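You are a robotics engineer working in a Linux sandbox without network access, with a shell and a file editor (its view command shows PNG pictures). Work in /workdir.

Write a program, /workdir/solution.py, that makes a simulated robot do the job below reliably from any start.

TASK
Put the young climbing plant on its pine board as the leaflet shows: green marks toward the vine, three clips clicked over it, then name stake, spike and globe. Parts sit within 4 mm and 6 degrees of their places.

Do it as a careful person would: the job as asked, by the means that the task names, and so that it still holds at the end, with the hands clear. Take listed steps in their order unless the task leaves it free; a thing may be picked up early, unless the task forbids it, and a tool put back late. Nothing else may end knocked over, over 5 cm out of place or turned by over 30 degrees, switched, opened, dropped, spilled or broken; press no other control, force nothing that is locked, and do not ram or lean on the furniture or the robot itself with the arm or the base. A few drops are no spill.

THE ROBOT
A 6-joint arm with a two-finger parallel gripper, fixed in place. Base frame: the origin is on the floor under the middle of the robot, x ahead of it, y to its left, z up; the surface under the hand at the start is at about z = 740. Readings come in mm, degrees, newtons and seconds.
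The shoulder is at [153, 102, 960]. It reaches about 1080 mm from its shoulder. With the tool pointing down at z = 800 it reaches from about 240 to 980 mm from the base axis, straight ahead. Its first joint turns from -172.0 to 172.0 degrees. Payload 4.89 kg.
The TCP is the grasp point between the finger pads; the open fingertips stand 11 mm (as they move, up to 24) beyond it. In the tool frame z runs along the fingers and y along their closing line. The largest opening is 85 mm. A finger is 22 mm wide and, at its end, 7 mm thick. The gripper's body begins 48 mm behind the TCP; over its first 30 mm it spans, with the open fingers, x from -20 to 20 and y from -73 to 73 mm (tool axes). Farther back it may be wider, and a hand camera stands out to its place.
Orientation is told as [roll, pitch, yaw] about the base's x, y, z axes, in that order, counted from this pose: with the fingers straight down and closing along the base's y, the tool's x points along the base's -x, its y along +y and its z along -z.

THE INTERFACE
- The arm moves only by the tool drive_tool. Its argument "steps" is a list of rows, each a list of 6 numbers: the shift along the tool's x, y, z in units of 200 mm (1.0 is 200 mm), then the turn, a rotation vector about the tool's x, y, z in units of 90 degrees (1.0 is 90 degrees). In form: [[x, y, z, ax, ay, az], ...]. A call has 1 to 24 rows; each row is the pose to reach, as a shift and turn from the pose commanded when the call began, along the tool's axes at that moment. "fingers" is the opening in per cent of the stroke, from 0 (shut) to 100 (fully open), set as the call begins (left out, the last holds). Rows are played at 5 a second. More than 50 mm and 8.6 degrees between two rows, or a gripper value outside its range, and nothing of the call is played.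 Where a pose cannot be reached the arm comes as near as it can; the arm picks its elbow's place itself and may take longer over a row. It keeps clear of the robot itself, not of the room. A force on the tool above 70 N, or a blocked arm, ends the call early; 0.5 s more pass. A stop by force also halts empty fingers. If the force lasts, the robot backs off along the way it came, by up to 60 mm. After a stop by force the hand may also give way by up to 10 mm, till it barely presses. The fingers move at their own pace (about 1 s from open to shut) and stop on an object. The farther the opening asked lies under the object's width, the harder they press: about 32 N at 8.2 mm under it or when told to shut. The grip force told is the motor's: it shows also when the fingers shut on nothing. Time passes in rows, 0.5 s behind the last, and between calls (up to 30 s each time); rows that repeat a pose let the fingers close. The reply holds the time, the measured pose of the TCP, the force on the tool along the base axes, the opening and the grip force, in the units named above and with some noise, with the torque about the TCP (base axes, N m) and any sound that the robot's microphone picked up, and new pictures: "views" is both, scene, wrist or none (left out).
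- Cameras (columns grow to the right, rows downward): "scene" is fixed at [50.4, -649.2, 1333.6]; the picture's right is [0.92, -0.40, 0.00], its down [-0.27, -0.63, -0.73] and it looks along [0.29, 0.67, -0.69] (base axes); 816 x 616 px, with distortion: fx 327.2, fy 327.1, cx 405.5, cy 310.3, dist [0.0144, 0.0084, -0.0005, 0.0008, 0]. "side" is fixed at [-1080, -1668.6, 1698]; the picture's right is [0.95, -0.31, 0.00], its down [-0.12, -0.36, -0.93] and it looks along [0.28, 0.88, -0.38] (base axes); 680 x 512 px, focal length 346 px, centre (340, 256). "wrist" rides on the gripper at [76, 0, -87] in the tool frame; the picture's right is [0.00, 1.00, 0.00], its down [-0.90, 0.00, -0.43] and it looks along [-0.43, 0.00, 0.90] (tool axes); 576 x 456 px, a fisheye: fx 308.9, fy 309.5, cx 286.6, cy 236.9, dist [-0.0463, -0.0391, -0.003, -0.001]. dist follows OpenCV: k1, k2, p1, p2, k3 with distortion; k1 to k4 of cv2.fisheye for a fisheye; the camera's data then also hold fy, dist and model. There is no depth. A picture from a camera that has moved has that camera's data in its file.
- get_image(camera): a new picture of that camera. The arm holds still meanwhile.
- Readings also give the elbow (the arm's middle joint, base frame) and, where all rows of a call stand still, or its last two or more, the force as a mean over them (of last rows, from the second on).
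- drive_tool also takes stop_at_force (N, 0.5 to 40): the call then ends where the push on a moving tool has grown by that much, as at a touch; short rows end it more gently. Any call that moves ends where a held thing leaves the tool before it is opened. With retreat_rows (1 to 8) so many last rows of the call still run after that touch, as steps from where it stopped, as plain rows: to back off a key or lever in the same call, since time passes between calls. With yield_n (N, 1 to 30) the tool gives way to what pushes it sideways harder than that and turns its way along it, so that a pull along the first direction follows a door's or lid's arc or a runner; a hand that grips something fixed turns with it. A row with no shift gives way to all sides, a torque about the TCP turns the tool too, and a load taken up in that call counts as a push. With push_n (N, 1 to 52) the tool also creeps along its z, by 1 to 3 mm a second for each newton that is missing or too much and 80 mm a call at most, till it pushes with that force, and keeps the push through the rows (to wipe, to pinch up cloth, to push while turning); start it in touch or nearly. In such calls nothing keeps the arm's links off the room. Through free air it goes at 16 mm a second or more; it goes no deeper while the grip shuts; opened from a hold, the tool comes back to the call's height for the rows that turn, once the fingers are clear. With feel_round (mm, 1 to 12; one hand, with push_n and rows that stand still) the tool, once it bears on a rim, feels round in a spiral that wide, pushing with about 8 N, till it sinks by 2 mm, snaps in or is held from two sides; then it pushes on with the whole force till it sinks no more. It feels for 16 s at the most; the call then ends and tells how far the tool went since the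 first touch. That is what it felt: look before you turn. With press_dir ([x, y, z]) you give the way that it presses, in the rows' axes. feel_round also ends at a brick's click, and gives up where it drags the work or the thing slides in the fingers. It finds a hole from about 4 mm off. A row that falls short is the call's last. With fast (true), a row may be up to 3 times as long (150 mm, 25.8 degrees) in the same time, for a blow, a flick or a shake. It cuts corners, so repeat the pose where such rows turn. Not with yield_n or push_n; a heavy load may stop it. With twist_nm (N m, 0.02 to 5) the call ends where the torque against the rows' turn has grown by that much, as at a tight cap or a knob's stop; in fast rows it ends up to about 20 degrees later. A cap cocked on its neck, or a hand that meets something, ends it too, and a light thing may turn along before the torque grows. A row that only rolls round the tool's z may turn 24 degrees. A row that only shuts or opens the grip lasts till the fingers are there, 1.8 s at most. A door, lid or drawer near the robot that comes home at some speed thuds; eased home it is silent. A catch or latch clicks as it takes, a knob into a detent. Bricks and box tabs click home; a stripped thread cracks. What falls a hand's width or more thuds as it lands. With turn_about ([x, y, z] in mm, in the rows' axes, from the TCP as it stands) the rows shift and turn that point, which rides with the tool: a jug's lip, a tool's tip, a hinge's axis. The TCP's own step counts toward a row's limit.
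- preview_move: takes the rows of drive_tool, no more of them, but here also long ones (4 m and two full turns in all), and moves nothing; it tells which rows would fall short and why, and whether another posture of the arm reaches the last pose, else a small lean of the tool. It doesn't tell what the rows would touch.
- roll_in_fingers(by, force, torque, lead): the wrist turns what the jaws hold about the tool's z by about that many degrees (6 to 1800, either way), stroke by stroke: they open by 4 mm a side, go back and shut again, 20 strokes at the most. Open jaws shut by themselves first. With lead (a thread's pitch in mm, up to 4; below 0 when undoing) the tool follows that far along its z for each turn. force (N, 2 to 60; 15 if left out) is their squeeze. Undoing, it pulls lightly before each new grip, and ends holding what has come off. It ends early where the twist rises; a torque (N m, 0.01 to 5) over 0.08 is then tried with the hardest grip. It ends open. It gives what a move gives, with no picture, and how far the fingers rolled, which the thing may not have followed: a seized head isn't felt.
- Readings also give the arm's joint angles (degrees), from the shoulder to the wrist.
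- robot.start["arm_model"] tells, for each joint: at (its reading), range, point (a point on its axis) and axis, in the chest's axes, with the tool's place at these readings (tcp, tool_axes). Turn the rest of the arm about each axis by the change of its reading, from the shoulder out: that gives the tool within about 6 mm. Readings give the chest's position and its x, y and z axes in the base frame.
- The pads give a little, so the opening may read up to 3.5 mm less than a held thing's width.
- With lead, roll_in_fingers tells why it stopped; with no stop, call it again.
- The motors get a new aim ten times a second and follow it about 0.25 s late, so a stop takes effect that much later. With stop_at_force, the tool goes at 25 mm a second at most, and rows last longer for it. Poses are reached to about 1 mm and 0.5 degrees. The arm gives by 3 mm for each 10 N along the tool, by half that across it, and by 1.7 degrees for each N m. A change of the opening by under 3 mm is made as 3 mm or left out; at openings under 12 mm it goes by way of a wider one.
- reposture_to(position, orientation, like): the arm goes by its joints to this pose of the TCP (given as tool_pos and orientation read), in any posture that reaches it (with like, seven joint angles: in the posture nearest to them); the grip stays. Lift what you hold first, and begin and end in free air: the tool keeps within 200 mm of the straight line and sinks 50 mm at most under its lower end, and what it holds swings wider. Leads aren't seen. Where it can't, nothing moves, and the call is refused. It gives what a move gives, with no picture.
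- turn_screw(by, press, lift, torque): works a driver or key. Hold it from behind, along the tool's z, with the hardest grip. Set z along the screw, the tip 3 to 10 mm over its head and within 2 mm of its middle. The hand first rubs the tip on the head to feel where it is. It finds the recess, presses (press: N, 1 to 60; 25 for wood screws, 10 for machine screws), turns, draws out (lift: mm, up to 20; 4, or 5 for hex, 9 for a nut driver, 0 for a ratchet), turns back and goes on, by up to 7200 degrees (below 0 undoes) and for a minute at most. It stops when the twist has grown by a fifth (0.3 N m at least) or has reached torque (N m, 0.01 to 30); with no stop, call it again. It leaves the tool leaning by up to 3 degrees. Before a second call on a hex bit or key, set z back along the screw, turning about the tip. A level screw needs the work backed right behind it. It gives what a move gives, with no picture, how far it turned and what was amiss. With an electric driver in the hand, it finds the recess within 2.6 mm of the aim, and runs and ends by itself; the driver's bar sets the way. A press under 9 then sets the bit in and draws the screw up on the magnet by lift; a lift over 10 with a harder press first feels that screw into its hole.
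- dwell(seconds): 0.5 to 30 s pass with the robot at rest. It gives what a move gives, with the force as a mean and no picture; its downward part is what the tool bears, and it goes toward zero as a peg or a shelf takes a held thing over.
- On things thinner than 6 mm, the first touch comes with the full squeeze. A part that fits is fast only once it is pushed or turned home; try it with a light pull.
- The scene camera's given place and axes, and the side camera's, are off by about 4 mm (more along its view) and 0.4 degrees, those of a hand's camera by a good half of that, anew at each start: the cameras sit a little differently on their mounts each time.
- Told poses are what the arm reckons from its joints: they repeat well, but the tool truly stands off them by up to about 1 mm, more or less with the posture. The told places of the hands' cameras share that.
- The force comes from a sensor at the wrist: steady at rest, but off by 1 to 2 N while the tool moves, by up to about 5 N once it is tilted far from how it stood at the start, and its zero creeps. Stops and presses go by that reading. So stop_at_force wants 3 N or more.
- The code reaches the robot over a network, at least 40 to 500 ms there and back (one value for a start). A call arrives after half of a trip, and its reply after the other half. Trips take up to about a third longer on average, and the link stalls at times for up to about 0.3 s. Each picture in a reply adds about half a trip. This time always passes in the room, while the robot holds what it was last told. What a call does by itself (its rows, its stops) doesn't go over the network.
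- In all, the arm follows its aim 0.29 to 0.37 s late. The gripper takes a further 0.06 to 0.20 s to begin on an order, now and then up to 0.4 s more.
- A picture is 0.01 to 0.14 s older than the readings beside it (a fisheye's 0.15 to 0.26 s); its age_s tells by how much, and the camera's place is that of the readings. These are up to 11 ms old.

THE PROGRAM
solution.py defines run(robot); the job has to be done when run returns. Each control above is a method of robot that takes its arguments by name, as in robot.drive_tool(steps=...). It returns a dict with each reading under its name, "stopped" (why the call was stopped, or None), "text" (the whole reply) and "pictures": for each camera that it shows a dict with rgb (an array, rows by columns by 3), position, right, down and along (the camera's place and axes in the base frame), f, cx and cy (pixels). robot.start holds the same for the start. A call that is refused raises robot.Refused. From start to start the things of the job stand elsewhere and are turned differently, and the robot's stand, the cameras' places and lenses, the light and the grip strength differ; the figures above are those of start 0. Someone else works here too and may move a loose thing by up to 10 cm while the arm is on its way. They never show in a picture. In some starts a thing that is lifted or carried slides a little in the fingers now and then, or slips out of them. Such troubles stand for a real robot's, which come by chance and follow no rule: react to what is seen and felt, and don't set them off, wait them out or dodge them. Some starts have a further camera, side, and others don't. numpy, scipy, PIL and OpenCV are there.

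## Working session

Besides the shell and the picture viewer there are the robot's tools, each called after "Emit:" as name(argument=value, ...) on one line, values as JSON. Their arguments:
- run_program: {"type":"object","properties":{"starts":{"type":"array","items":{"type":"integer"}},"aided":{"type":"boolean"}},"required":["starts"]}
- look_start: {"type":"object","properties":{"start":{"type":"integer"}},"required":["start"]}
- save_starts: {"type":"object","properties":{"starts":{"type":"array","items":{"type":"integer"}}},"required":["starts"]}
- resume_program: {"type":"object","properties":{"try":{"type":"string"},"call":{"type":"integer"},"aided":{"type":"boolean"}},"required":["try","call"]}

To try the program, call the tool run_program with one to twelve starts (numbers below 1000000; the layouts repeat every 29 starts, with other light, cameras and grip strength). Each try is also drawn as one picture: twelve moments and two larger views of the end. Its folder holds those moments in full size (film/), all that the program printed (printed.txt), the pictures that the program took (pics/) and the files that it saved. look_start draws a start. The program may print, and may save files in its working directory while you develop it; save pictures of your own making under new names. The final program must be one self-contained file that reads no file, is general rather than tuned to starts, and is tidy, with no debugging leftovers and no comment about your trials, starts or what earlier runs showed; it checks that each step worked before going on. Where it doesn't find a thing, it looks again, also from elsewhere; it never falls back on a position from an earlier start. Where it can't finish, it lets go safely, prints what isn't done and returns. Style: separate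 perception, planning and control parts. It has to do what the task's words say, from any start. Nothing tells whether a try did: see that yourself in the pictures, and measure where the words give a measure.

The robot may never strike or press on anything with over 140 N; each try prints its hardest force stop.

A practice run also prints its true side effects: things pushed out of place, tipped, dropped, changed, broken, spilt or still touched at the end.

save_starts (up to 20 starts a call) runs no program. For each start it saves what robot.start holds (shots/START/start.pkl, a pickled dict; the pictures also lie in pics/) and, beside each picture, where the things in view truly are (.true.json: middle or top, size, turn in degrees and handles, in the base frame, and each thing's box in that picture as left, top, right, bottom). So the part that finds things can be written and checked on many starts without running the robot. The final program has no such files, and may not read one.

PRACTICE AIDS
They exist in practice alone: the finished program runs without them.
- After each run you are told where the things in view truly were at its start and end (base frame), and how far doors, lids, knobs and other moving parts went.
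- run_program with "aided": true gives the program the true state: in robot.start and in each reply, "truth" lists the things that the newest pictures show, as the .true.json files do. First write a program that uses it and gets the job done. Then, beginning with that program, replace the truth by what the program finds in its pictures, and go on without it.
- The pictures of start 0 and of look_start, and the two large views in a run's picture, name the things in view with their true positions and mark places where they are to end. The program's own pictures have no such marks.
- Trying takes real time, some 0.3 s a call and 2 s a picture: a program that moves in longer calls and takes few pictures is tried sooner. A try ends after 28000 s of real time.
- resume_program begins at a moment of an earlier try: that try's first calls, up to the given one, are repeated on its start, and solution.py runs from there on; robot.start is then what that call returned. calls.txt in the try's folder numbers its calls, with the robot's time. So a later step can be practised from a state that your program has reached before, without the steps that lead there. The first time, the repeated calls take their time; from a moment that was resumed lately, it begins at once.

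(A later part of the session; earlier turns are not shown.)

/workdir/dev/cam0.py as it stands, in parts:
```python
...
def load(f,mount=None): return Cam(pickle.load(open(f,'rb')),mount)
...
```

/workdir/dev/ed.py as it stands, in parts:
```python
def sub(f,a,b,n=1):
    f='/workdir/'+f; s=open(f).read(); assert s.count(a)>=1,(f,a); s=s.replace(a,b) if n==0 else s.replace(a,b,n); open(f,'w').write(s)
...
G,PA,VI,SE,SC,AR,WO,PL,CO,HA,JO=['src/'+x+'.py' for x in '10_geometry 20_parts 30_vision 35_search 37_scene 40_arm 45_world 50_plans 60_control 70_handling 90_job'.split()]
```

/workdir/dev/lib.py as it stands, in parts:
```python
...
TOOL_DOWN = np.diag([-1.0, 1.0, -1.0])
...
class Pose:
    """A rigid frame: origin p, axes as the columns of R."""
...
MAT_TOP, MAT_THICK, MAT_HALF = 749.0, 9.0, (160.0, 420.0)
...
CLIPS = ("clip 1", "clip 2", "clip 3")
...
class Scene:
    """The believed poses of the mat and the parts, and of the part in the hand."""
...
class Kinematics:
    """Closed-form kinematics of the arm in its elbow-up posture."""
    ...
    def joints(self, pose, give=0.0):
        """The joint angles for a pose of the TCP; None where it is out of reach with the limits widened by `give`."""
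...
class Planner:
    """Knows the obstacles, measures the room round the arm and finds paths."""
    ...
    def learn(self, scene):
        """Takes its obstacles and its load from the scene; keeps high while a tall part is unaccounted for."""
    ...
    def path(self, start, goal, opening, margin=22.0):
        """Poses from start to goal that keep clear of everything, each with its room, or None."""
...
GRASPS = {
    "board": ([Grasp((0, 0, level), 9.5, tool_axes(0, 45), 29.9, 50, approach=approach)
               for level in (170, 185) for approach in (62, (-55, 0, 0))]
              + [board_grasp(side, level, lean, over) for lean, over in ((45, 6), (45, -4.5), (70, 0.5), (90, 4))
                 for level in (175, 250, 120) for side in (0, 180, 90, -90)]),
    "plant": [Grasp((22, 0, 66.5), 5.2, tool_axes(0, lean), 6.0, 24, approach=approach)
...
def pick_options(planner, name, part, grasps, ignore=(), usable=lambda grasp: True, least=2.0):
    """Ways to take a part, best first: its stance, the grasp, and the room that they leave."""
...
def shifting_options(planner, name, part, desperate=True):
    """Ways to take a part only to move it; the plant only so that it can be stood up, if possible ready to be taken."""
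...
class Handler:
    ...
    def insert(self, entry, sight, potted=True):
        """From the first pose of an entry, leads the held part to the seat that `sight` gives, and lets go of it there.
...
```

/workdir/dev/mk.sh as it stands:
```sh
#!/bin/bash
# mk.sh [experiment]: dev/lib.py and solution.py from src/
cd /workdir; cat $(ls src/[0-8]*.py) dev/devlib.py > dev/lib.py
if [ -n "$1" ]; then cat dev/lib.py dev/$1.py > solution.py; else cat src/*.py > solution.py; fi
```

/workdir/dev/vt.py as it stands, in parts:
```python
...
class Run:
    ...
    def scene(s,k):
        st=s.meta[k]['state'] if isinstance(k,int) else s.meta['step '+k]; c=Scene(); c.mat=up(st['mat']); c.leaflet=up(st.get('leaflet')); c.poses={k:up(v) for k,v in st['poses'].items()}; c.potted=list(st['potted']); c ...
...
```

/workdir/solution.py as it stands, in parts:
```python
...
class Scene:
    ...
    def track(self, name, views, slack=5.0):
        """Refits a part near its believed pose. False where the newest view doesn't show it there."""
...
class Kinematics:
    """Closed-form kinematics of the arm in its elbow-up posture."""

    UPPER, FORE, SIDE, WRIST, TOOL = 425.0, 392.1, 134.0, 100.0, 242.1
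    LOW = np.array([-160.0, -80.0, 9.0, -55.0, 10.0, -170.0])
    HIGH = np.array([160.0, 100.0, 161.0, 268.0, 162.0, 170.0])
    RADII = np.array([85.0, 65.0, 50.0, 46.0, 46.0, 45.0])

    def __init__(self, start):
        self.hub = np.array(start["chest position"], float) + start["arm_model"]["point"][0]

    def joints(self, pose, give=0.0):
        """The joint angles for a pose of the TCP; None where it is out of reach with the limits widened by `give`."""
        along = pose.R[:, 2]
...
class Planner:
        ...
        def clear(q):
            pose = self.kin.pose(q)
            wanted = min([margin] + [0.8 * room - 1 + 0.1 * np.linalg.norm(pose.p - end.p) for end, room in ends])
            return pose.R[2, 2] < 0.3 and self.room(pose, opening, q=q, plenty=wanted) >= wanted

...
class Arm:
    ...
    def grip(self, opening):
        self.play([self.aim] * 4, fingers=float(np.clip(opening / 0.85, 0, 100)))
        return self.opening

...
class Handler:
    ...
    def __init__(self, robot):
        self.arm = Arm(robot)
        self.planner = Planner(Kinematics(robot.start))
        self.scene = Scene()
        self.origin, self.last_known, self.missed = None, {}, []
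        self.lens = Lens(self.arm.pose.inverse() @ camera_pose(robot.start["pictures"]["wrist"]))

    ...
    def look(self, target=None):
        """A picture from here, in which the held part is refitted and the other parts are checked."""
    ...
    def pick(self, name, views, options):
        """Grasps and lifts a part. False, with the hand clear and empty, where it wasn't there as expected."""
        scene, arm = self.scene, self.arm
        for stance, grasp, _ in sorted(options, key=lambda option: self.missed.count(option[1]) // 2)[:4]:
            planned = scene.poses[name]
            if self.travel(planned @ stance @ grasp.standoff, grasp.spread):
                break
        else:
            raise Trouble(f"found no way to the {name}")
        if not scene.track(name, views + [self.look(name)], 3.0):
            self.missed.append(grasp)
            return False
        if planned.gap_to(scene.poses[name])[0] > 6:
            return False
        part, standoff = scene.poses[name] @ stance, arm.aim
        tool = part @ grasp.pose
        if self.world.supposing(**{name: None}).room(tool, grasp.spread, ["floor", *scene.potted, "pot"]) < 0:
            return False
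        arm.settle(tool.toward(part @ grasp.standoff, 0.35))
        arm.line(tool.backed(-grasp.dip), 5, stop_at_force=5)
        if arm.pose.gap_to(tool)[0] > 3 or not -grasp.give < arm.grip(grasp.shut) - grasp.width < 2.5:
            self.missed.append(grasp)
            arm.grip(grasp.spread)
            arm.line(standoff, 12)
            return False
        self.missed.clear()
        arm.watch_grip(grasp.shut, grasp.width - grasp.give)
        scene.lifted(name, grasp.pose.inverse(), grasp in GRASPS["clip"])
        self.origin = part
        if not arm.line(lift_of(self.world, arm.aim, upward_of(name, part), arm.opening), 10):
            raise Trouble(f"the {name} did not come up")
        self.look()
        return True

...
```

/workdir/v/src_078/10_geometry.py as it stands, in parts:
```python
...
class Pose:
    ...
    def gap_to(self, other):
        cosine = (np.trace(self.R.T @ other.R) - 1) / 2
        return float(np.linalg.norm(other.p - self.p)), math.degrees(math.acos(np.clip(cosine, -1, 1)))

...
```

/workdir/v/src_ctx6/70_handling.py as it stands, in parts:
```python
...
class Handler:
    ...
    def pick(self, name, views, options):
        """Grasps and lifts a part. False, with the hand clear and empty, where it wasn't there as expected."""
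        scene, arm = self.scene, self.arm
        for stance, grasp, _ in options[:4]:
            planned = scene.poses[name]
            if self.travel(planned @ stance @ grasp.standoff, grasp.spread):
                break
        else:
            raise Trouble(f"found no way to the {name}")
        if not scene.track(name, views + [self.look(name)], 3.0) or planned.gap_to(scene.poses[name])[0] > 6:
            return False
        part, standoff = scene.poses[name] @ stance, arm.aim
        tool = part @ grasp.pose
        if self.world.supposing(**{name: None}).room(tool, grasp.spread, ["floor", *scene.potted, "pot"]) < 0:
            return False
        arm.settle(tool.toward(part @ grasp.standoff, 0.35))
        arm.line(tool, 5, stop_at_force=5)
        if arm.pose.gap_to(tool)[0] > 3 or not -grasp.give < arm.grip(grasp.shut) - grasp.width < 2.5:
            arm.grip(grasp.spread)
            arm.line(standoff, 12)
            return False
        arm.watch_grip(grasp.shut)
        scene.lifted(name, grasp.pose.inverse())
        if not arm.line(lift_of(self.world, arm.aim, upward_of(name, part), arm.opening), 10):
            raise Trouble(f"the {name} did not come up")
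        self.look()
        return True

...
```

```bash
cd /workdir && cat dev/log.py | head -150; ls dev v | head -150
```

```text
# ---------------------------------------------------------------- development logging
import pickle, sys, time, base64, traceback
np.set_printoptions(precision=1, suppress=True, linewidth=200)
class D: calls=0; truth=None; meta={}; job=None; t=0; fmax=0
KEY={'pot':('nursery',(0,0,62.5)),'board':('pine',(0,0,200)),'plant':('climbing',(8,0,169)),'stake':('name',(0,0,44)),'spike':('spike',(0,0,39)),'globe':('globe',(0,0,48)),'clip':('clip',(0,0,0))}
def err(name,pose):
    k,c=KEY[kind_of(name)]; c=pose(c); T=[t for t in D.truth or [] if k in t['name']]
    if not T: return f'at{c.round(0)}'
    t=min(T,key=lambda t:np.linalg.norm(c-t['centre'])); e=c-t['centre']; kind=kind_of(name)
    yaw=wrap(pose.yaw-90-t['yaw']); tl=pose.tilt
    if kind=='board' and pose.tilt>45: yaw=wrap(bearing(pose.R[:,2])-90-t['yaw'])
    if kind in('board','clip'): tl=90-tl
    return f'e{e} y{(yaw+90)%180-90 if kind not in ROUND else 0:.1f} t{tl:.0f}/{t["tilt"]}'
def where(n=4,skip=2):
    f=sys._getframe(skip); out=[]
    while f:
        if f.f_code.co_name not in('w','<genexpr>','attempt','work','run','_run','play','picture','look','<module>') and 'solution' in f.f_code.co_filename: out.append(f.f_code.co_name)
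        f=f.f_back
    return '<'.join(out[:n])
def L(*a): print(f'[{D.calls} {D.t:.0f}s]',*a,flush=True)
class Spy:
    def __init__(s,r): s.r=r; s.start=r.start; s.Refused=r.Refused
    def __getattr__(s,name):
        def w(**k):
            r=getattr(s.r,name)(**k); D.calls+=1; D.t=r.get('time_s',D.t)
            if name=='get_image' and k['camera']=='scene': L('SCENE',[(t['centre'],t['tilt']) for t in r.get('truth') or [] if 'climb' in t['name']])
            elif name=='get_image':
                D.truth=r.get('truth'); j=D.job; rep={**j.arm.reply,**r}
                D.meta[D.calls]=dict(tool_pos=rep['tool_pos'],orientation=rep['orientation'],grip=rep['grip_width'],truth=D.truth,where=where(),state=state(j))
                pickle.dump(D.meta,open('meta.pkl','wb'))
            else:
                heard=[l[:260] for l in r['text'].splitlines() if l.startswith(('heard','out of reach'))]; heard+=[r['joint angles']] if any('out of' in h for h in heard) and 'joint angles' in r else []; F=np.array(r['force'])
                if r['stopped'] or heard or 'stop_at_force' in k or ('fingers' in k and len(k.get('steps',()))==4) or np.linalg.norm(F-D.f0)>3.5:
                    L(' move',where(3),'F',F,'w',r['grip_width'],'g',r['grasp_force'],'p',r['tool_pos'],(r['stopped'] or '')[:70 if 'as much as' in (r['stopped'] or '') else 400],*heard)
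                D.f0=F
            return r
        return w
D.f0=np.zeros(3)
def pk(P): return None if P is None else (P.p,P.R)
def up(x): return None if x is None else Pose(*x)
def state(j):
    s=j.scene; return dict(mat=pk(s.mat),leaflet=pk(s.leaflet),poses={k:pk(v) for k,v in s.poses.items()},potted=list(s.potted),held=s.held,hold=pk(s.hold),mount=pk(j.lens.mount),cast=j.lens.cast,done=list(j.done),hub=j.planner.kin.hub,aim=pk(j.arm.aim),hw=j.arm.empty_under,tab=(s.by_tab,pk(s.level_hold)),calls=D.calls)
def spy(cls,name,report):
    old=getattr(cls,name)
    def w(s,*a,**k):
        r=old(s,*a,**k); report(s,r,*a,**k); return r
    setattr(cls,name,w)
_fit=fit_shape
def fit_shape(*a,**k):
    r=_fit(*a,**k); D.best=max(getattr(D,'best',(0,0)),(round(r.shares[-1],2),int(r.counts[-1]))); return r
def last():
    b=getattr(D,'best',0); D.best=(0,0); return f'{b[0]}/{b[1]}' if b else ''
spy(Scene,'track',lambda s,r,name,*a,**k:L('track',name,'ok' if r else 'NO',last(),err(name,s.poses[name]),where(2,3)))
spy(Scene,'find',lambda s,r,name,*a,**k:L('find',name,'ok' if r else 'NO',last(),err(name,s.poses[name]) if r else '',where(2,3)))
spy(Scene,'find_fallen',lambda s,r,name,*a,**k:L('FALLEN',name,'ok' if r else 'NO',last(),f'{s.shares[name]:.2f} '+err(name,s.poses[name])+f' up{s.poses[name].R[2].round(2).tolist()}' if r else '',where(2,3)))
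def _weighed(s,r,v):
    d=D.hold.inverse()@s.hold; L('weigh',s.held,last(),err(s.held,v.tool@s.hold),'d',np.r_[d.p,vec_of(d.R)],where(2,3))
spy(Scene,'weigh',_weighed)
spy(Scene,'lifted',lambda s,r,n,h,t:setattr(D,'hold',h))
spy(Job,'sits',lambda s,r,name,*a:L('SITS',name,r,np.array(misfit(name,s.scene.poses)) if name in s.scene.poses else ''))
spy(Job,'find_bench',lambda s,r:L('mount',s.lens.mount.p,vec_of(s.lens.mount.R).round(2).tolist(),'leaflet',s.scene.leaflet and s.scene.mat.local(s.scene.leaflet.p),'mat',s.scene.mat.p,round(s.scene.mat.yaw,1)))
_pick=Handler.pick
def pick(s,name,views,options):
    st,g,r=options[0]; G=GRASPS[kind_of(name)]; L('PICK',name,G.index(g) if g in G else f's{SHIFTING_GRASPS[kind_of(name)].index(g)}' if g in SHIFTING_GRASPS.get(kind_of(name),[]) else f'sr{last_resort_grasps(kind_of(name)).index(g)}',f'tilt {st.tilt:.0f} room {r:.0f}'); r=_pick(s,name,views,options); r or L('PICK FAILED'); return r
Handler.pick=pick
_attempt=Job.attempt
def attempt(s,label,*a):
    if label in s.done or ORDER and label not in ['look','pot']+ORDER: return
    D.meta['step '+label]=state(s); L('=====',label,f'cpu {time.process_time():.0f}')
    try: _attempt(s,label,*a)
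    except Trouble:
        if not GOON or label in ('look','pot','board'): raise
        L('STEP FAILED',label); s.stand_clear()
Job.attempt=attempt
_init=Job.__init__
def init(s,robot):
    st=STATE and pickle.loads(base64.b64decode(STATE))
    if st: robot.start={**robot.start,'chest position':st['hub'],'arm_model':{'point':[np.zeros(3)]},'pictures':{'wrist':dict(position=Z,right=X,down=Y,along=Z)}}
    _init(s,robot); D.job=s
    if st:
        c=s.scene; c.mat=up(st['mat']); c.leaflet=up(st.get('leaflet')); c.poses={k:up(v) for k,v in st['poses'].items()}; c.potted=st['potted']; c.shares={k:1.0 for k in PARTS}; c.held=st['held']; c.hold=D.hold=up(st['hold']); c.by_tab,c.level_hold=st.get('tab',(0,None))[0],up(st.get('tab',(0,None))[1])
        s.lens.mount=up(st['mount']); s.lens.cast=st['cast']; s.done=st['done']; s.arm.aim=up(st['aim']); s.arm.empty_under=st['hw']; D.calls=st['calls']
Job.__init__=init
_run=run
def run(robot):
    try: _run(Spy(robot))
    except Exception: traceback.print_exc(file=sys.stdout)
    pickle.dump(D.meta,open('meta.pkl','wb')); L('END',f'cpu {time.process_time():.0f}'); print(' '*1900)
STATE=None; GOON=False; ORDER=None; DROPS={}
_play=Arm.play
_lma=leaves_move_along
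def leaves_move_along(*a):
    r=_lma(*a); L('HANGS',r); return r
def play(s,poses,step=49.0,**k):
    k['step']=step
    j=D.job; name=j.scene.held; caller=sys._getframe(1).f_code.co_name; above=sys._getframe(2).f_code.co_name
    spec=DROPS.get(name) and DROPS[name][0]
    if spec=='r': spec=DROPS[name][0]=float(np.random.default_rng(int(abs(s.robot.start['tool_pos'][0])*10)+PARTS.index(name)).choice([0,0,.2,.4,.6,.8,1]))
    if spec is not None and spec!=[] and s.empty_under is not None and (spec==0 and (caller,above)==('line','pick') or spec>0 and (caller,above)==('travel','seat')):
        DROPS[name].pop(0); n=len(poses) if spec==0 else max(1,round(spec*len(poses))); _play(s,poses[:n],**k); L('FORCED DROP',name,s.aim.p)
        e,s.empty_under=s.empty_under,None; _play(s,[s.aim]*3,fingers=min(100,(s.opening+16)/.85)); s.empty_under=None; raise Dropped('forced')
    return _play(s,poses,**k)
Arm.play=play

dev:
base.py
cal1.py
cam0.py
carve.py
carved.npz
col.py
d1.py
d2.py
d3.py
devlib.py
dropruns.txt
e1.py
e10.py
e11.py
e12.py
e13.py
e14.py
e15.py
e16.py
e17.py
e18.py
e19.py
e2.py
e20.py
e21.py
e22.py
e3.py
e4.py
e40.py
e41.py
e5.py
e50.py
e6.py
e7.py
e8.py
e9.py
ed.py
fake.py
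fake2.py
full.py
g3.py
jumps.py
lg.sh
lib.py
log.py
ls.py
ls2.py
m.py
meas.py
meas2.py
meas3.py
meas4.py
mk.sh
mkdrop.py
mklog.py
mount0.npy
mounts.pkl
none.py
pairs.pkl
pinch.py
pinch2.py
pinch3.py
pp.py
slip.py
sum.sh
t1.py
t10.py
t11.py
t12.py
t13.py
t14.py
t15.py
t16.py
t17.py
t2.py
t20.py
t21.py
t22.py
t23.py
t24.py
t25.py
t26.py
t27.py
t28.py
t29.py
t3.py
t30.py
t31.py
t32.py
t33.py
t34.py
t35.py
t36.py
t37.py
t38.py
t39.py
t4.py
t40.py
t41.py
t5.py
t6.py
t7.py
t8.py
t9.py
vt.py
ws.py

v:
a.png
b.png
c.png
clips.pkl
d1.txt
d2.txt
dall.txt
dbg.py
dg.py
dry
m030.pkl
mc.py
none0.pkl
none1.pkl
none10.pkl
none11.pkl
none12.pkl
none13.pkl
none14.pkl
none15.pkl
none16.pkl
none17.pkl
none18.pkl
none19.pkl
none2.pkl
none20.pkl
none21.pkl
none22.pkl
none23.pkl
none24.pkl
none25.pkl
none26.pkl
none27.pkl
none28.pkl
none29.pkl
none3.pkl
none30.pkl
none31.pkl
none32.pkl
none33.pkl
none34.pkl
```

```bash
cd /workdir && cp solution.py /tmp/sol_log.py && bash dev/mk.sh && cat > v/t70.py <<'E'
import sys,glob,pickle
sys.path.insert(0,'/workdir/dev')
from lib import *
rows=[]
for f in sorted(glob.glob('/workdir/runs/0[5-8]*/meta.pkl')):
    try: m=pickle.load(open(f,'rb'))
    except Exception: continue
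    for k,v in m.items():
        if isinstance(k,int) and 'state' in v and 'hub' in v['state']:
            kin=Kinematics.__new__(Kinematics); kin.hub=v['state']['hub']
            P=Pose(v['tool_pos'],Rotation.from_euler('xyz',v['orientation'],degrees=True).as_matrix()@TOOL_DOWN)
            q=kin.joints(P,20)
            if q is not None: rows.append((q[2],f.split('/')[-2],k,v['where'],q.round(0)))
rows.sort(key=lambda r:-r[0])
print(len(rows))
for r in rows[:40]: print(f'{r[0]:.1f}',*r[1:])
print(np.histogram([r[0] for r in rows],[0,20,140,145,150,152,154,156,157,158,159,160,162]))
E
python3 v/t70.py
```

```text
9692
159.8 085_start138 186 pick<pick<take<seat [-28.  24. 160. 220. 101.  12.]
159.8 054_start22 251 pick<pick<take<seat [-29.  24. 160. 220. 100.  12.]
158.9 087_start167 194 pick<pick<take<seat [-45.  11. 159. 198.  89.  -2.]
158.8 063_start109 290 pick<pick<take<seat [-69.  35. 159. 233.  66. -27.]
158.8 087_start169 56 pick<pick<take<seat [  -1.   32.  159.  226.  120. -148.]
158.8 083_start128 107 pick<pick<take<seat [-66.  35. 159. 232.  64. -29.]
158.8 085_start138 254 pick<pick<take<seat [-69.  36. 159. 234.  65. -27.]
158.7 054_start22 374 pick<pick<take<seat [-69.  34. 159. 231.  65. -28.]
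158.4 085_start144 178 pick<pick<take<seat [-29.  37. 158. 237.  70. -21.]
158.1 063_start111 57 pick<pick<take<seat [   0.   32.  158.  225.  121. -147.]
158.0 085_start140 88 pick<pick<take<seat [   1.   31.  158.  223.  121. -148.]
158.0 054_start22 207 pick<pick<take<seat [-80.   9. 158. 181.  55. -67.]
157.9 053_start15 56 pick<pick<take<seat [  14.   28.  158.  211.  128. -131.]
157.8 054_start24 57 pick<pick<take<seat [   1.   33.  158.  225.  121. -146.]
157.8 058_start24 57 pick<pick<take<seat [   1.   31.  158.  223.  121. -145.]
157.7 085_start140 101 pick<pick<take<seat [   1.   31.  158.  223.  122. -147.]
157.7 087_start160 82 pick<pick<take<seat [-21.  -4. 158. 172.  56. -61.]
157.6 057_start26 467 look_at<look_round<locate<take [-58.  -2. 158. 186.  71. -30.]
157.5 087_start160 56 pick<pick<take<seat [  14.   26.  158.  209.  128. -130.]
157.5 053_start15 83 pick<pick<take<seat [-22.  -4. 158. 171.  55. -62.]
157.5 063_start102 57 pick<pick<take<seat [  14.   27.  157.  210.  129. -130.]
157.4 058_start10 97 pick<pick<take<seat [  -1.   33.  157.  226.  119. -147.]
157.4 083_start131 56 pick<pick<take<seat [  15.   27.  157.  209.  129. -129.]
157.3 063_start102 84 pick<pick<take<seat [-21.  -3. 157. 171.  56. -61.]
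157.2 058_start24 141 pick<pick<take<seat [  6.  18. 157. 219. 101.  12.]
157.1 086_start147 91 pick<pick<take<seat [-31.   3. 157. 174.  47. -70.]
157.1 083_start126 75 pick<pick<take<seat [  -0.   34.  157.  227.  120. -148.]
156.9 053_start14 102 pick<pick<take<seat [-32.  17. 157. 214.  67. -25.]
156.8 058_start24 74 pick<pick<take<seat [-35.   0. 157. 166.  46. -77.]
156.8 086_start155 75 pick<pick<take<seat [   0.   31.  157.  223.  121. -147.]
156.8 086_start159 101 pick<pick<take<seat [-32.  17. 157. 214.  68. -24.]
156.7 054_start24 83 pick<pick<take<seat [-35.  -0. 157. 166.  46. -76.]
156.7 083_start130 102 pick<pick<take<seat [-32.  17. 157. 214.  68. -24.]
156.7 063_start101 107 pick<pick<take<seat [-31.  17. 157. 214.  68. -24.]
156.7 053_start16 126 pick<pick<take<seat [-18.  35. 157. 233.  71. -20.]
156.6 058_start2 56 pick<pick<take<seat [   5.   30.  157.  218.  124. -140.]
156.6 063_start103 170 pick<pick<take<seat [-18.  35. 157. 234.  72. -19.]
156.5 058_start24 64 pick<pick<take<seat [  -7.   28.  157.  223.  115. -152.]
156.5 054_start24 64 pick<pick<take<seat [  -7.   28.  156.  224.  115. -152.]
156.4 058_start24 105 look_at<look_closely<locate<take [ -61.  -25.  156.  111.   44. -117.]
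(array([ 157, 8982,  153,  192,   44,   36,   77,   24,   15,   10,    2,
          0]), array([  0,  20, 140, 145, 150, 152, 154, 156, 157, 158, 159, 160, 162]))
```

```bash
cd /workdir && grep -n "def pick_options" -A32 src/50_plans.py; grep -n "def shifting_options" -A16 src/50_plans.py;  grep -n "def part_to_shift" -A30 src/50_plans.py; cat dev/devlib.py | head -60
```

```text
341:def pick_options(planner, name, part, grasps, ignore=(), usable=lambda grasp: True, least=2.0):
342-    """Ways to take a part, best first: its stance, the grasp, and the room that they leave."""
343-    options = []
344-    for rank, grasp in enumerate(grasps):
345-        if sum(room > 8 for *_, room in options) >= 4:
346-            break
347-        for stance in STANCES.get(name, [Pose()]):
348-            room = pick_room(planner, name, part @ stance, grasp, ignore)
349-            if room > least and usable(grasp):
350-                q = planner.kin.joints(part @ stance @ grasp.standoff)
351-                ease = min(np.minimum(q - planner.kin.LOW, planner.kin.HIGH - q).min(), 30)
352-                oddness = abs(q[5]) / 120 + 6 * rank / max(len(grasps), 10) + 0.4 * (stance.tilt % 180)
353-                options.append((min(room, 12) + ease / 15 - oddness, stance, grasp, room))
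354-    return [option[1:] for option in sorted(options, key=lambda option: -option[0])]
355-
356-
357-def best_room(options):
358-    return options[0][2] if options else -math.inf
359-
360-
361-def shifting_options(planner, name, part, desperate=True):
362-    """Ways to take a part only to move it; the plant only so that it can be stood up, if possible ready to be taken."""
363-    def options(ready):
364-        return pick_options(planner, name, part, SHIFTING_GRASPS.get(kind_of(name), []), usable=lambda grasp: (
365-            name != "plant" or any(standing_seats(planner, name, grasp.pose.inverse(), grasp.width, ready))))
366-
367-    usual = options(True) or (options(False) if name == "plant" and part.tilt > 30 else [])
368-    if usual or not desperate:
369-        return usual
370-    brushing = planner.supposing(**{other: thing.shrunk(5) for other, thing in planner.things.items()
371-                                    if other in ("pot", "plant")})
372-    grasps = last_resort_grasps(kind_of(name))
373-    return (pick_options(planner, name, part, grasps, least=1.0)
361:def shifting_options(planner, name, part, desperate=True):
362-    """Ways to take a part only to move it; the plant only so that it can be stood up, if possible ready to be taken."""
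363-    def options(ready):
364-        return pick_options(planner, name, part, SHIFTING_GRASPS.get(kind_of(name), []), usable=lambda grasp: (
365-            name != "plant" or any(standing_seats(planner, name, grasp.pose.inverse(), grasp.width, ready))))
366-
367-    usual = options(True) or (options(False) if name == "plant" and part.tilt > 30 else [])
368-    if usual or not desperate:
369-        return usual
370-    brushing = planner.supposing(**{other: thing.shrunk(5) for other, thing in planner.things.items()
371-                                    if other in ("pot", "plant")})
372-    grasps = last_resort_grasps(kind_of(name))
373-    return (pick_options(planner, name, part, grasps, least=1.0)
374-            or pick_options(brushing, name, part, SHIFTING_GRASPS[kind_of(name)] + grasps if grasps else [], least=1.0))
375-
376-
377-def part_to_shift(planner, name, loose, room):
377:def part_to_shift(planner, name, loose, room):
378-    """Which of the loose parts to move so that one of them can be taken with more than the present room, if any.
379-
380-    A standing stake is the last to be moved, as it can only be laid flat.
381-    """
382-    def room_to_shift(world, part):
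383-        return best_room(shifting_options(world, part, loose[part], desperate=False))
384-
385-    def room_to_get(world):
386-        to_take = best_room(pick_options(world, name, loose[name], GRASPS[kind_of(name)]))
387-        return to_take if spared else max(to_take, room_to_shift(world, name))
388-
389-    own, spared = room_to_shift(planner, name), name == "stake" and loose[name].tilt < 30
390-    if own >= ROOMY and not spared:
391-        return name
392-    present = max(room, room_to_get(planner))
393-    others = sorted((other for other in loose if other != name), key=lambda other: flat(loose[other].p - loose[name].p))
394-    for other in [other for other in others if other in CLIPS + ROUND][:3]:
395-        if min(room_to_get(planner.supposing(**{other: None})), room_to_shift(planner, other)) > present + 2:
396-            return other
397-    return name if own > room + 1 or room == own == -math.inf and shifting_options(planner, name, loose[name]) else None
398-
399-
400-def once_planted(planner, pot):
401-    """A planner for the time when board and plant stand in the pot."""
402-    poses = finished(pot)
403-    return planner.supposing(**{name: BLOBS[name].placed(poses[name]) for name in ("board", "plant")})
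404-
405-
406-def laying_pose(name, hold, opening):
407-    """How a held part is let go on the bench: as it rests, or slanted by as much as the hand needs to keep clear."""

import pickle, time
def snap(a,name,cam='wrist'):
    r=a.robot.get_image(camera=cam)
    d=dict(r['pictures'][cam]); d['tool_pos']=a.reply['tool_pos']; d['orientation']=a.reply['orientation']; d['truth']=r.get('truth'); d['grip']=a.reply['grip_width']
    pickle.dump(d,open(f'{name}.pkl','wb')); return r
def show(a,tag=''):
    l=a.reply
    extra=[x for x in l['text'].split('\n') if x.split(':')[0] not in ('time_s','tool_pos','orientation','force','mean force','moment','grip_width','grasp_force','joint angles','elbow','chest position','chest axes',"joints allow a turn about the tool's z of") and not x.startswith('stopped')]
    print(tag,'t',l['time_s'],'p',l['tool_pos'],'o',l['orientation'],'F',a.force.round(1).tolist(),'w',l['grip_width'],l['grasp_force'],(l['stopped'] or '')[:50],extra)
def tr(a,*names,cam='scene'):
    r=a.robot.get_image(camera=cam); print('   truth',[(t['name'].split()[-1],t['centre'],t['yaw'],t['tilt']) for n in names for t in r['truth'] if n in t['name'] and not(n=='clip' and t['centre'][2]<800)]); return r
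def boxpts(lo,hi,s):
    g=np.stack(np.meshgrid(*[np.linspace(a,b,max(2,int((b-a)/s)+2)) for a,b in zip(lo,hi)]),-1).reshape(-1,3); return g
CAM_P=np.array([76.,0,-87.]); CAM_A=unit([-0.43,0,0.903])
def look(target,dist,yaw,lean,roll=0):
    R=tool_axes(yaw,lean,roll); return Pose(np.array(target,float)-dist*(R@CAM_A)-R@CAM_P,R)
def travel(a,pl,goal,opening=None,**kw):
    w=a.opening if opening is None else max(opening,a.opening)
    P=pl.path(a.aim,goal,w)
    if P is None: raise Trouble('no path')
    if opening is not None: kw['fingers']=opening/85*100
    ok=a.play(P+[goal],**kw)
    if not ok: show(a,'SHORT')
    return ok
def start0_world(pl):
    pl.floor=749
    T=pl.things
    T['pot']=Blob(boxpts((515,-346,760),(647,-214,865),22),14)
    T['plant']=Blob(boxpts((555,-150,760),(605,90,1078),22),14)
    T['board']=Blob(boxpts((425,-262,760),(437,130,768),15),12)
    T['stake']=Blob(boxpts((430,-645,760),(440,-610,835),15),14)
    T['globe']=Blob([(529,-553,821),(529,-553,780)],26)
    T['spike']=Blob([(668,-480,815),(668,-480,790),(668,-480,770)],20)
    T['holders']=Blob([(580,-460,768),(580,-540,768)],25)
    ff=heading(-14); ll=heading(76); up=unit(ff*193+Z*265)
    T['leaflet']=Blob([np.array([905.,-414,873])+ll*u+up*v for u in np.linspace(-210,210,15) for v in np.linspace(-165,165,12)],25)
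    T['wall']=Blob(boxpts((1050,-1000,760),(1051,500,1800),80),60)
def settle(a,goal,n=2):
    for _ in range(n):
        err=goal.p-a.pose.p; rot=goal.R@a.pose.R.T
        if np.linalg.norm(err)<0.6 and a.pose.gap_to(goal)[1]<0.4: break
        a.line(Pose(a.aim.p+err,rot@a.aim.R),step=5,rest=1)
def truth(a,*names,cam='scene'):
    r=tr(a,*names,cam=cam); return [[t for t in r['truth'] if n in t['name']] for n in names]
def grasp_at(point,depth,yaw,lean,roll=0):
    R=tool_axes(yaw,lean,roll); return Pose(np.array(point,float)-depth*R[:,2],R)
def back(P,d): return P.shifted(-d*P.R[:,2])
def world0(pl):
    start0_world(pl); T=pl.things
    T['pot']=BLOBS['pot'].placed(Pose.upright(581,-280,749)); T['plant']=BLOBS['plant'].placed(Pose.upright(571,-30.4,749,-1))
def tipgrasp(point,over,w,yaw,lean,roll=0): return grasp_at(point,Hand.tip_at(w)-over,yaw,lean,roll)
def true_poses(things):
    """name -> Pose (clips as clip0..), for things resting in their usual way"""
    out={}; k=0
    for t in things:
        n=t['name']; c=np.array(t['centre'],float); f=t['yaw']+90
        if 'nursery' in n: out['pot']=Pose.upright(c[0],c[1],749,f)
        elif 'pine' in n:
            if c[2]<800: out['board']=Pose(c,np.column_stack([-Z,heading(t['yaw']+180),heading(t['yaw']+90)]))@Pose((0,0,-200))
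```

```bash
cd /workdir && cat > v/t71.py <<'E'
import sys,glob,pickle
sys.path.insert(0,'/workdir/dev')
from lib import *
up=lambda x: None if x is None else Pose(*x)
cases=[('085_start138',186),('087_start167',194),('063_start109',290),('087_start169',56),('083_start128',107),('085_start138',254),('085_start144',178),('063_start111',57),('087_start160',82)]
for run,k in cases:
    m=pickle.load(open(f'/workdir/runs/{run}/meta.pkl','rb')); v=m[k]; st=v['state']
    kin=Kinematics.__new__(Kinematics); kin.hub=st['hub']
    c=Scene(); c.mat=up(st['mat']); c.leaflet=up(st['leaflet']); c.poses={k:up(v) for k,v in st['poses'].items()}; c.potted=st['potted']
    pl=Planner(kin); pl.learn(c); pl.floor=MAT_TOP
    name=min((n for n in c.poses if n in CLIPS),key=lambda n:np.linalg.norm(c.poses[n].p-v['tool_pos']))
    out=[]
    for lim in (161,159.3,158.5):
        Kinematics.HIGH[2]=lim
        o=pick_options(pl,name,c.poses[name],GRASPS['clip']); s=shifting_options(pl,name,c.poses[name],False)
        out.append(([(GRASPS['clip'].index(g),round(r)) for _,g,r in o],[round(r) for _,g,r in s]))
    print(run,k,name,out)
E
python3 v/t71.py
```

```text
085_start138 186 clip 2 [([(1, 18), (3, 34)], [15, 15, 31, 33, 2]), ([(3, 34)], [15, 15, 31, 33, 2]), ([(3, 34)], [15, 15, 31, 33, 2])]
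087_start167 194 clip 2 [([(3, 15)], [54, 42, 60, 59]), ([], [54, 42, 60, 59]), ([], [54, 42, 60, 59])]
063_start109 290 clip 3 [([(0, 21), (1, 36), (3, 53)], [31, 39, 39, 31]), ([(0, 21), (1, 36), (3, 53)], [31, 39, 39, 31]), ([(1, 36), (3, 53)], [31, 39, 39, 31])]
087_start169 56 clip 3 [([(0, 28), (1, 44), (2, 12), (3, 60)], [60, 60, 60, 60]), ([(0, 28), (1, 44), (2, 12), (3, 60)], [60, 60, 60, 60]), ([(0, 28), (1, 44), (2, 12), (3, 60)], [60, 60, 60, 60])]
083_start128 107 clip 1 [([(0, 20), (1, 36), (3, 53)], [19, 38, 38, 19]), ([(0, 20), (1, 36), (3, 53)], [19, 38, 38, 19]), ([(1, 36), (3, 53)], [19, 38, 38, 19])]
085_start138 254 clip 3 [([(0, 21), (1, 36), (3, 54)], [33, 37, 37, 33]), ([(0, 21), (1, 36), (3, 54)], [33, 37, 37, 33]), ([(1, 36), (3, 54)], [33, 37, 37, 33])]
085_start144 178 clip 2 [([(0, 20), (1, 36), (3, 53)], [28, 59, 48, 22]), ([(0, 20), (1, 36), (3, 53)], [28, 59, 48, 22]), ([(0, 20), (1, 36), (3, 53)], [28, 59, 48, 22])]
063_start111 57 clip 3 [([(0, 20), (1, 35), (3, 53), (2, 4)], [60, 60, 60, 60]), ([(0, 20), (1, 35), (3, 53), (2, 4)], [60, 60, 60, 60]), ([(0, 20), (1, 35), (3, 53), (2, 4)], [60, 60, 60, 60])]
087_start160 82 clip 2 [([(0, 20), (1, 22), (3, 20), (2, 4)], [21, 17, 21, 17]), ([(0, 20), (1, 22), (3, 20), (2, 4)], [21, 17, 21, 17]), ([(0, 20), (1, 22), (3, 20), (2, 4)], [21, 17, 21, 17])]
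```

```bash
cd /workdir/dev && cat > /tmp/e.py <<'E'
from ed import *
sub(AR,"HIGH = np.array([160.0, 100.0, 161.0,","HIGH = np.array([160.0, 100.0, 159.0,")
sub(HA,"self.origin, self.last_known, self.missed = None, {}, []","self.origin, self.last_known, self.tried = None, {}, []")
sub(HA,"""self.missed.count(option[1]) // 2)[:4]:
            planned = scene.poses[name]
""","""self.tried.count(option[1]) // 2)[:4]:
            planned = scene.poses[name]
            self.tried.append(grasp)
""")
sub(HA,"""        if not scene.track(name, views + [self.look(name)], 3.0):
            self.missed.append(grasp)
            return False
        if planned.gap_to(scene.poses[name])[0] > 6:
            return False
""","""        if not scene.track(name, views + [self.look(name)], 3.0) or planned.gap_to(scene.poses[name])[0] > 6:
            return False
""")
sub(HA,"""            self.missed.append(grasp)
            arm.grip(grasp.spread)""","""            arm.grip(grasp.spread)""")
sub(HA,"self.missed.clear()","self.tried.clear()")
E
PYTHONPATH=. python3 /tmp/e.py; cd /workdir; grep -n "missed" src/*.py; bash dev/mk.sh; python3 -c "import solution"; awk 'length>126' solution.py | wc -l; python3 -m pyflakes solution.py 2>&1 | head; cat src/10_geometry.py src/20_parts.py
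```

```text
0
python3.13: No module named pyflakes
import copy
import functools
import itertools
import math

import cv2
import numpy as np
from scipy import ndimage
from scipy.spatial import ConvexHull, cKDTree
from scipy.spatial.transform import Rotation

# ======================================================================================
# Geometry (millimetres and degrees throughout)
# ======================================================================================

X, Y, Z = np.eye(3)
TOOL_DOWN = np.diag([-1.0, 1.0, -1.0])


def unit(v):
    v = np.asarray(v, float)
    return v / np.linalg.norm(v, axis=-1, keepdims=True)


def wrap(angle):
    return (angle + 180.0) % 360.0 - 180.0


def heading(yaw):
    return np.array([math.cos(math.radians(yaw)), math.sin(math.radians(yaw)), 0.0])


def bearing(v):
    return math.degrees(math.atan2(v[1], v[0]))


def flat(v):
    return float(math.hypot(v[0], v[1]))


def rot_x(angle):
    c, s = math.cos(math.radians(angle)), math.sin(math.radians(angle))
    return np.array([[1, 0, 0], [0, c, -s], [0, s, c]])


def rot_y(angle):
    c, s = math.cos(math.radians(angle)), math.sin(math.radians(angle))
    return np.array([[c, 0, s], [0, 1, 0], [-s, 0, c]])


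def rot_z(angle):
    c, s = math.cos(math.radians(angle)), math.sin(math.radians(angle))
    return np.array([[c, -s, 0], [s, c, 0], [0, 0, 1]])


def rot_vec(vector):
    return cv2.Rodrigues(np.radians(np.asarray(vector, float)))[0]


def vec_of(rotation):
    return Rotation.from_matrix(rotation).as_rotvec(degrees=True)


def tool_axes(yaw, lean=0.0, roll=0.0):
    """Fingers pointing down, leaned forward along yaw, then rolled about themselves."""
    return rot_z(yaw) @ rot_y(-lean) @ TOOL_DOWN @ rot_z(roll)


class Pose:
    """A rigid frame: origin p, axes as the columns of R."""

    def __init__(self, p=(0, 0, 0), R=None):
        self.p = np.array(p, float)
        self.R = np.eye(3) if R is None else np.array(R, float)

    @staticmethod
    def upright(x, y, z, yaw=0.0):
        return Pose((x, y, z), rot_z(yaw))

    def __matmul__(self, other):
        return Pose(self.p + self.R @ other.p, self.R @ other.R)

    def __call__(self, points):
        return np.asarray(points, float) @ self.R.T + self.p

    def local(self, points):
        return (np.asarray(points, float) - self.p) @ self.R

    def inverse(self):
        return Pose(-self.R.T @ self.p, self.R.T)

    def shifted(self, by):
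        return Pose(self.p + by, self.R)

    def backed(self, distance):
        """Drawn back along the frame's own z."""
        return self.shifted(-distance * self.R[:, 2])

    def nudged(self, six):
        """Shifted along and turned about the frame's own axes."""
        return self @ Pose(six[:3], rot_vec(six[3:]))

    def toward(self, other, share):
        turn = vec_of(self.R.T @ other.R)
        return Pose(self.p + share * (other.p - self.p), self.R @ rot_vec(share * turn))

    def gap_to(self, other):
        cosine = (np.trace(self.R.T @ other.R) - 1) / 2
        return float(np.linalg.norm(other.p - self.p)), math.degrees(math.acos(np.clip(cosine, -1, 1)))

    def steps_to(self, other, step):
        """Evenly spaced poses up to another, at most `step` apart and turning gently."""
        shift, turn = self.gap_to(other)
        count = max(1, math.ceil(shift / step), math.ceil(turn / min(8.3, step / 2)))
        return [self.toward(other, (k + 1) / count) for k in range(count)]

    @property
    def yaw(self):
        return bearing(self.R[:, 0])

    @property
    def tilt(self):
        return math.degrees(math.acos(np.clip(self.R[2, 2], -1, 1)))


def spaced(corners, step):
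    """Points along a polyline, at most `step` apart."""
    corners = np.asarray(corners, float)
    runs = [np.linspace(a, b, max(1, math.ceil(np.linalg.norm(b - a) / step)), endpoint=False)
            for a, b in zip(corners, corners[1:])]
    return np.vstack(runs + [corners[-1:]])


def box_points(low, high, step):
    axes = [np.linspace(a, b, math.ceil((b - a) / step) + 1) for a, b in zip(low, high)]
    return np.stack(np.meshgrid(*axes), axis=-1).reshape(-1, 3)


def ring_points(radius, z, count, centre=(0, 0)):
    turn = np.linspace(0, 2 * np.pi, count, endpoint=False)
    return np.column_stack([centre[0] + radius * np.cos(turn), centre[1] + radius * np.sin(turn), np.full(count, float(z))])


def extruded(outline, low, high, axis=2):
    """The corners of a convex outline drawn out along an axis."""
    return np.vstack([np.insert(np.array(outline, float), axis, level, axis=1) for level in (low, high)])


def turned(profile, count=24):
    """The corners of a convex body of revolution about z, from (radius, z) pairs."""
    return np.vstack([ring_points(radius, z, count) for radius, z in profile])


def rod(a, b, radius):
    """The corners of a round rod."""
    along = unit(np.subtract(b, a))
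    side = unit(np.cross(along, Y if abs(along[1]) < 0.8 else X))
    ring = ring_points(radius, 0, 10) @ np.array([side, np.cross(along, side), along])
    return np.vstack([ring + a, ring + b])


def skin(pieces, step):
    """Points about `step` apart on the faces of convex pieces."""
    points = []
    for piece in pieces:
        for a, b, c in piece[ConvexHull(piece).simplices]:
            count = math.ceil(1.5 * max(np.linalg.norm(a - b), np.linalg.norm(a - c), np.linalg.norm(b - c)) / step)
            u, v = np.triu_indices(count + 1)
            points.append(a + np.outer(u, b - a) / count + np.outer(count - v, c - a) / count)
    points = np.vstack(list(pieces) + points)
    return points[np.unique(np.round(points / step), axis=0, return_index=True)[1]]


class Blob:
    """An obstacle: points that each stand for a small ball, grouped in cells for speed."""

    CELL = 30.0

    def __init__(self, points, radius):
        self.points = np.asarray(points, float)
        self.radius = np.broadcast_to(np.asarray(radius, float), len(self.points))
        self.centre = (self.points.min(axis=0) + self.points.max(axis=0)) / 2
        self.reach = np.linalg.norm(self.points - self.centre, axis=1).max() + self.radius.max()
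        self.cell = np.unique(np.round(self.points / self.CELL), axis=0, return_inverse=True)[1].ravel()
        members = [self.cell == cell for cell in range(self.cell.max() + 1)]
        self.hubs = np.array([self.points[member].mean(axis=0) for member in members])
        spans = np.linalg.norm(self.points - self.hubs[self.cell], axis=1) + self.radius
        self.spans = np.array([spans[member].max() for member in members])
        self.tree, self.frame = cKDTree(self.points), Pose()

    def placed(self, pose):
        other = copy.copy(self)
        other.points, other.centre, other.hubs = pose(self.points), pose(self.centre), pose(self.hubs)
        other.frame = pose @ self.frame
        return other

    def shrunk(self, by):
        other = copy.copy(self)
        other.radius = self.radius - by
        return other

    def joined(self, other):
        return Blob(np.vstack([self.points, other.points]), np.r_[self.radius, other.radius])

    def distance(self, points):
        gap, index = self.tree.query(self.frame.local(points))
        return gap - self.radius[index]

    def least(self, distance, limit):
        """The least value of a distance function on this obstacle, or `limit` where that is lower."""
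        near = (distance(self.hubs) - self.spans < limit)[self.cell]
        return min(limit, (distance(self.points[near]) - self.radius[near]).min()) if near.any() else limit


# ======================================================================================
# The kit: shapes of its parts, and where each belongs
# ======================================================================================
# Mat: origin in the middle of its top, x away from the robot; it carries wooden holders.
# Pot: origin under its middle, x from the round hole toward the board's slot.
# Board: origin at its tip, z toward its top, green marks on the -x face.
# Plant: origin under the root plug, the vine on the +x side.
# Clip: origin in its middle, the tab on the -x side, the arms toward +x.
# Stake, spike, globe: origin at the tip, z up; the stake's plate faces -x.

MAT_TOP, MAT_THICK, MAT_HALF = 749.0, 9.0, (160.0, 420.0)
POT_RIM, POT_RADIUS, SOIL = 125.0, 77.0, 109.0
NOTCHES = (145.0, 215.0, 285.0)
BOARD_IN_POT = Pose((30, 0, 30))
PLANT_IN_POT = Pose((-16, 0, 62))
STAKE_IN_POT = Pose((-30, 47.2, 75))
SPIKE_IN_POT = Pose((-28.6, -47.2, 55))
GLOBE_IN_SPIKE = Pose((0, 0, 40))
STAKE_IN_HOLDER = Pose((-91, -350, 4))
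CLIP_HOME = -13.0
CLIPS = ("clip 1", "clip 2", "clip 3")
ROUND = ("spike", "globe")
PARTS = ("pot", "board", "plant") + CLIPS + ("stake",) + ROUND

VINE = [(10, 0, 50), (24.5, 0, 70), (35, 0, 84), (36.3, 0, 104), (36.3, 0, 200), (36, 0, 285)]
STALKS = [[(30, 0, 80), (31, 10, 91), (33, 22, 104), (34, 34, 114), (36, 48, 125)],
          [(36, 0, 218), (36, 10, 226), (35, 21, 235), (33, 32, 240), (33, 44, 244)],
          [(36, 0, 285), (34, 6, 297), (32, 13, 305), (31, 21, 312)],
          [(30, 0, 80), (31, -10, 91), (32, -20, 101), (36, -30, 109), (41, -41, 116)],
          [(36, 0, 148), (35, -10, 158), (34, -21, 170), (33, -32, 179), (34, -49, 190)],
          [(36, 0, 285), (35, -8, 291), (34, -18, 299), (33, -27, 304), (32, -40, 308)]]
# Each leaf: base, tip, reach of its upper half, reach of its lower half, bow of its midrib.
LEAVES = [[(36, 48, 127), (21, 119.2, 79.1), (-4.1, 17.1, 21.9), (-28.7, -13, -17), (3, 0.4, 3.2)],
          [(33, 44, 244), (19, 127, 181), (-6, 20, 25), (-31.5, -16, -17.5), (2, 0, 6)],
          [(30.5, 21.5, 312.5), (22, 67.5, 335), (-1, -6.5, 13.5), (-15, 3.5, -11.5), (0, -4.5, 0)],
          [(41, -40, 117.5), (38.7, -108.8, 78.9), (-2.6, -14.1, 21.8), (-21.4, 8.2, -14.9), (2.8, -1, 5.1)],
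          [(34.5, -49.5, 191), (23, -128, 140), (-6, -13, 26), (-31, 15, -22), (2.5, 0, 5)],
          [(32, -40, 308), (20, -117, 260), (-2, -14.5, 26.5), (-28, 15.5, -18), (0, 0, 4.5)]]


def kind_of(name):
    return name.split()[0]


def parent_of(name):
    """What a part is put into."""
    return "board" if name in CLIPS else "spike" if name == "globe" else "pot"


def seat_of(name, poses):
    """Where a part belongs, given the pot and what is in it so far."""
    pot = poses["pot"]
    if name in CLIPS:
        return poses["board"] @ Pose((CLIP_HOME, 0, NOTCHES[CLIPS.index(name)]))
    if name in ROUND:
        seat = Pose(poses["spike"](GLOBE_IN_SPIKE.p) if name == "globe" else pot(SPIKE_IN_POT.p), pot.R)
        return seat @ Pose(R=rot_z(-21))
    return pot @ {"board": BOARD_IN_POT, "plant": PLANT_IN_POT, "stake": STAKE_IN_POT}[name]


def misfit(name, poses):
    """How far a part is from its place, and by how much it is turned."""
    error = seat_of(name, poses).inverse() @ poses[name]
    return float(np.linalg.norm(error.p)), error.tilt if name in ROUND else Pose().gap_to(error)[1]


def leaf_lines(leaf, count=11):
    """The midrib and the two edges of a leaf."""
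    base, tip, upper, lower, bow = np.array(leaf, float)
    s = np.linspace(0, 1, count)[:, None]
    width = np.abs(np.sin(np.pi * s ** 0.8)) ** 0.9
    midrib = base + s * (tip - base) + 4 * s * (1 - s) * bow
    return midrib, midrib + width * upper, midrib + width * lower


def leaf_points(leaf):
    midrib, upper, lower = leaf_lines(leaf, 19)
    return np.vstack([spaced(rib, 6.0) for rib in zip(upper, midrib, lower)])


def board_pieces():
    levels = [(0, 7), (16, 15)]
    for notch in NOTCHES:
        levels += [(notch - 8.75, 15), (notch - 8.75, 13), (notch + 8.75, 13), (notch + 8.75, 15)]
    levels += [(400, 15)]
    pieces = []
    for low, high in zip(levels, levels[1:]):
        if high[0] > low[0]:
            cuts = spaced([low, high], 32.0)
            pieces += [extruded([(-u, a), (u, a), (v, b), (-v, b)], -6, 6, 0) for (a, u), (b, v) in zip(cuts, cuts[1:])]
    return pieces


def clip_pieces():
    half = [[(-7, 6), (-7, 12), (-2.5, 16.6), (-0.5, 16.6), (-0.5, 9.3), (-3.5, 6)],
            [(-0.5, 9.3), (-0.5, 16.6), (6.3, 16.6), (6.3, 9.3)],
            [(6.3, 13.3), (6.3, 16.6), (21, 16.6), (21, 13.3)]]
    outlines = [[(-21, -6), (-21, 6), (-3.5, 6), (-3.5, -6)]] + half + [np.array(outline) * (1, -1) for outline in half]
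    return [extruded(outline, -7, 7) for outline in outlines]


def leaf_pieces(leaf):
    midrib, upper, lower = leaf_lines(leaf, 7)
    return [np.vstack([midrib, edge, midrib + (0.3, 0, 0.3)]) for edge in (upper, lower)]


def pot_walls():
    profile = [(75, 0, SOIL), (76, 0, SOIL), (72.5, 0, POT_RIM - 2), (72.5, 0, POT_RIM), (POT_RADIUS, 0, POT_RIM)]
    ribs = [np.array(profile) @ rot_z(yaw).T for yaw in range(0, 361, 15)]
    return [turned([(60, 0), (72, SOIL)])] + [np.vstack(pair) for pair in zip(ribs, ribs[1:])]


def patch(x, y, half_x, half_y, z, height=0.05):
    """A flat rectangle, such as the mouth of a slot, or a block."""
    return extruded([(x + u * half_x, y + v * half_y) for u in (-1, 1) for v in (-1, 1)], z, z + height)


def disc(x, y, radius, z):
    return turned([(radius, z), (radius, z + 0.05)], 24 + int(radius) // 2) + (x, y, 0)


def coloured(colour, pieces):
    return [(colour, piece) for piece in pieces]


PLUG = turned([(20, 0), (25.8, 51)], 36)
BALL = turned([(24 * math.sin(a), 72 - 24 * math.cos(a)) for a in np.radians(np.arange(7.5, 180, 15))])
MARKS = [extruded([(u * 12, notch + v * 5.75) for u in (-1, 1) for v in (-1, 1)], -6.05, -6, 0)
         for notch in NOTCHES]
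HOLES = [patch(30.1, 0, 6.7, 15.7, SOIL), disc(-16.1, 0, 26.5, SOIL),
         patch(-30, 47.2, 3.75, 7.75, SOIL), disc(-28.6, -47.2, 12.65, SOIL)]
HOLDERS = [patch(-110, 90, 24, 6, 0, 12), patch(-110, 330, 24, 6, 0, 12), patch(-91, -350, 12, 17, 0, 22),
           turned([(31.5, 0), (31.5, 20)]) + (31, 251, 0), turned([(17, 0), (17, 34)]) + (40, -190, 0),
           turned([(14.5, 0), (14.5, 30)]) + (40, -291, 0)]
PIECES = {
    "holders": coloured("wood", HOLDERS),
    "open pads": coloured("dark", [patch(0, side * 43.6, 11, 0.72, -24.9, 37) for side in (-1, 1)]),
    "leaflet": [("print", extruded([(-8, 0), (3, 0), (210, 290), (204, 290)], -228, 228, 1))],
    "mat": [("grey", patch(0, 0, *MAT_HALF, -0.05))],
    "pot": coloured("hole", HOLES) + [("soil", disc(0, 0, 73.5, SOIL))] + coloured("wall", pot_walls()),
    "board": coloured("pale", board_pieces()) + coloured("green", MARKS),
    "plant": ([("dark", PLUG)] + coloured("green", [rod(a, b, 2.8) for a, b in zip(VINE, VINE[1:])])
              + coloured("leaf", [piece for leaf in LEAVES for piece in leaf_pieces(leaf)])),
    "clip": coloured("green", clip_pieces()),
    "stake": coloured("pale", [extruded([(-2, 0), (2, 0), (6, 5), (6, 60), (-6, 60), (-6, 5)], -1, 1, 0),
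                               extruded([(-23, 60), (23, 60), (23, 88), (-23, 88)], -1, 1, 0)]),
    "spike": coloured("clay", [turned([(3.5, 0), (4.3, 2), (11.5, 56)]),
                               turned([(14, 55.5), (15, 57), (15, 77), (14, 78)])]),
    "globe": coloured("blue", [turned([(4.5, 0), (6.5, 3), (6.7, 50)]), BALL]),
}
# From close by, the outlines of the two lowest leaves tell best how the plant is turned.
PIECES["leafy plant"] = [("foliage" if material == "leaf" and corners[:, 2].min() < 100 else material, corners)
                         for material, corners in PIECES["plant"]]

BLOBS = {name: Blob(skin([piece for _, piece in PIECES[name]], 4.5), 0.5) for name in ("clip", "stake", "spike", "globe")}
BLOBS["stake"] = Blob(BLOBS["stake"].points * (0, 1, 1), 1.0)
BLOBS["board"] = Blob(skin(board_pieces(), 7.0), 1.0)
BLOBS["pot"] = (Blob(turned(np.linspace((60, 0), (72, SOIL), 12), 44), 1.0)
                .joined(Blob(turned([(74, POT_RIM - 9), (75, POT_RIM - 2)], 80), 2.0)))
FOLIAGE = (Blob(np.vstack([spaced(stalk, 4.0) for stalk in STALKS]), 2.0)
           .joined(Blob(np.vstack([leaf_points(leaf) for leaf in LEAVES]), 0.0)))
BLOBS["plant"] = Blob(skin([PLUG], 7.0), 0.5).joined(Blob(spaced(VINE, 4.0), 3.2)).joined(FOLIAGE)
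HOLDER_BLOBS = [Blob(skin([holder], 6.0), 1.0) for holder in HOLDERS]
```

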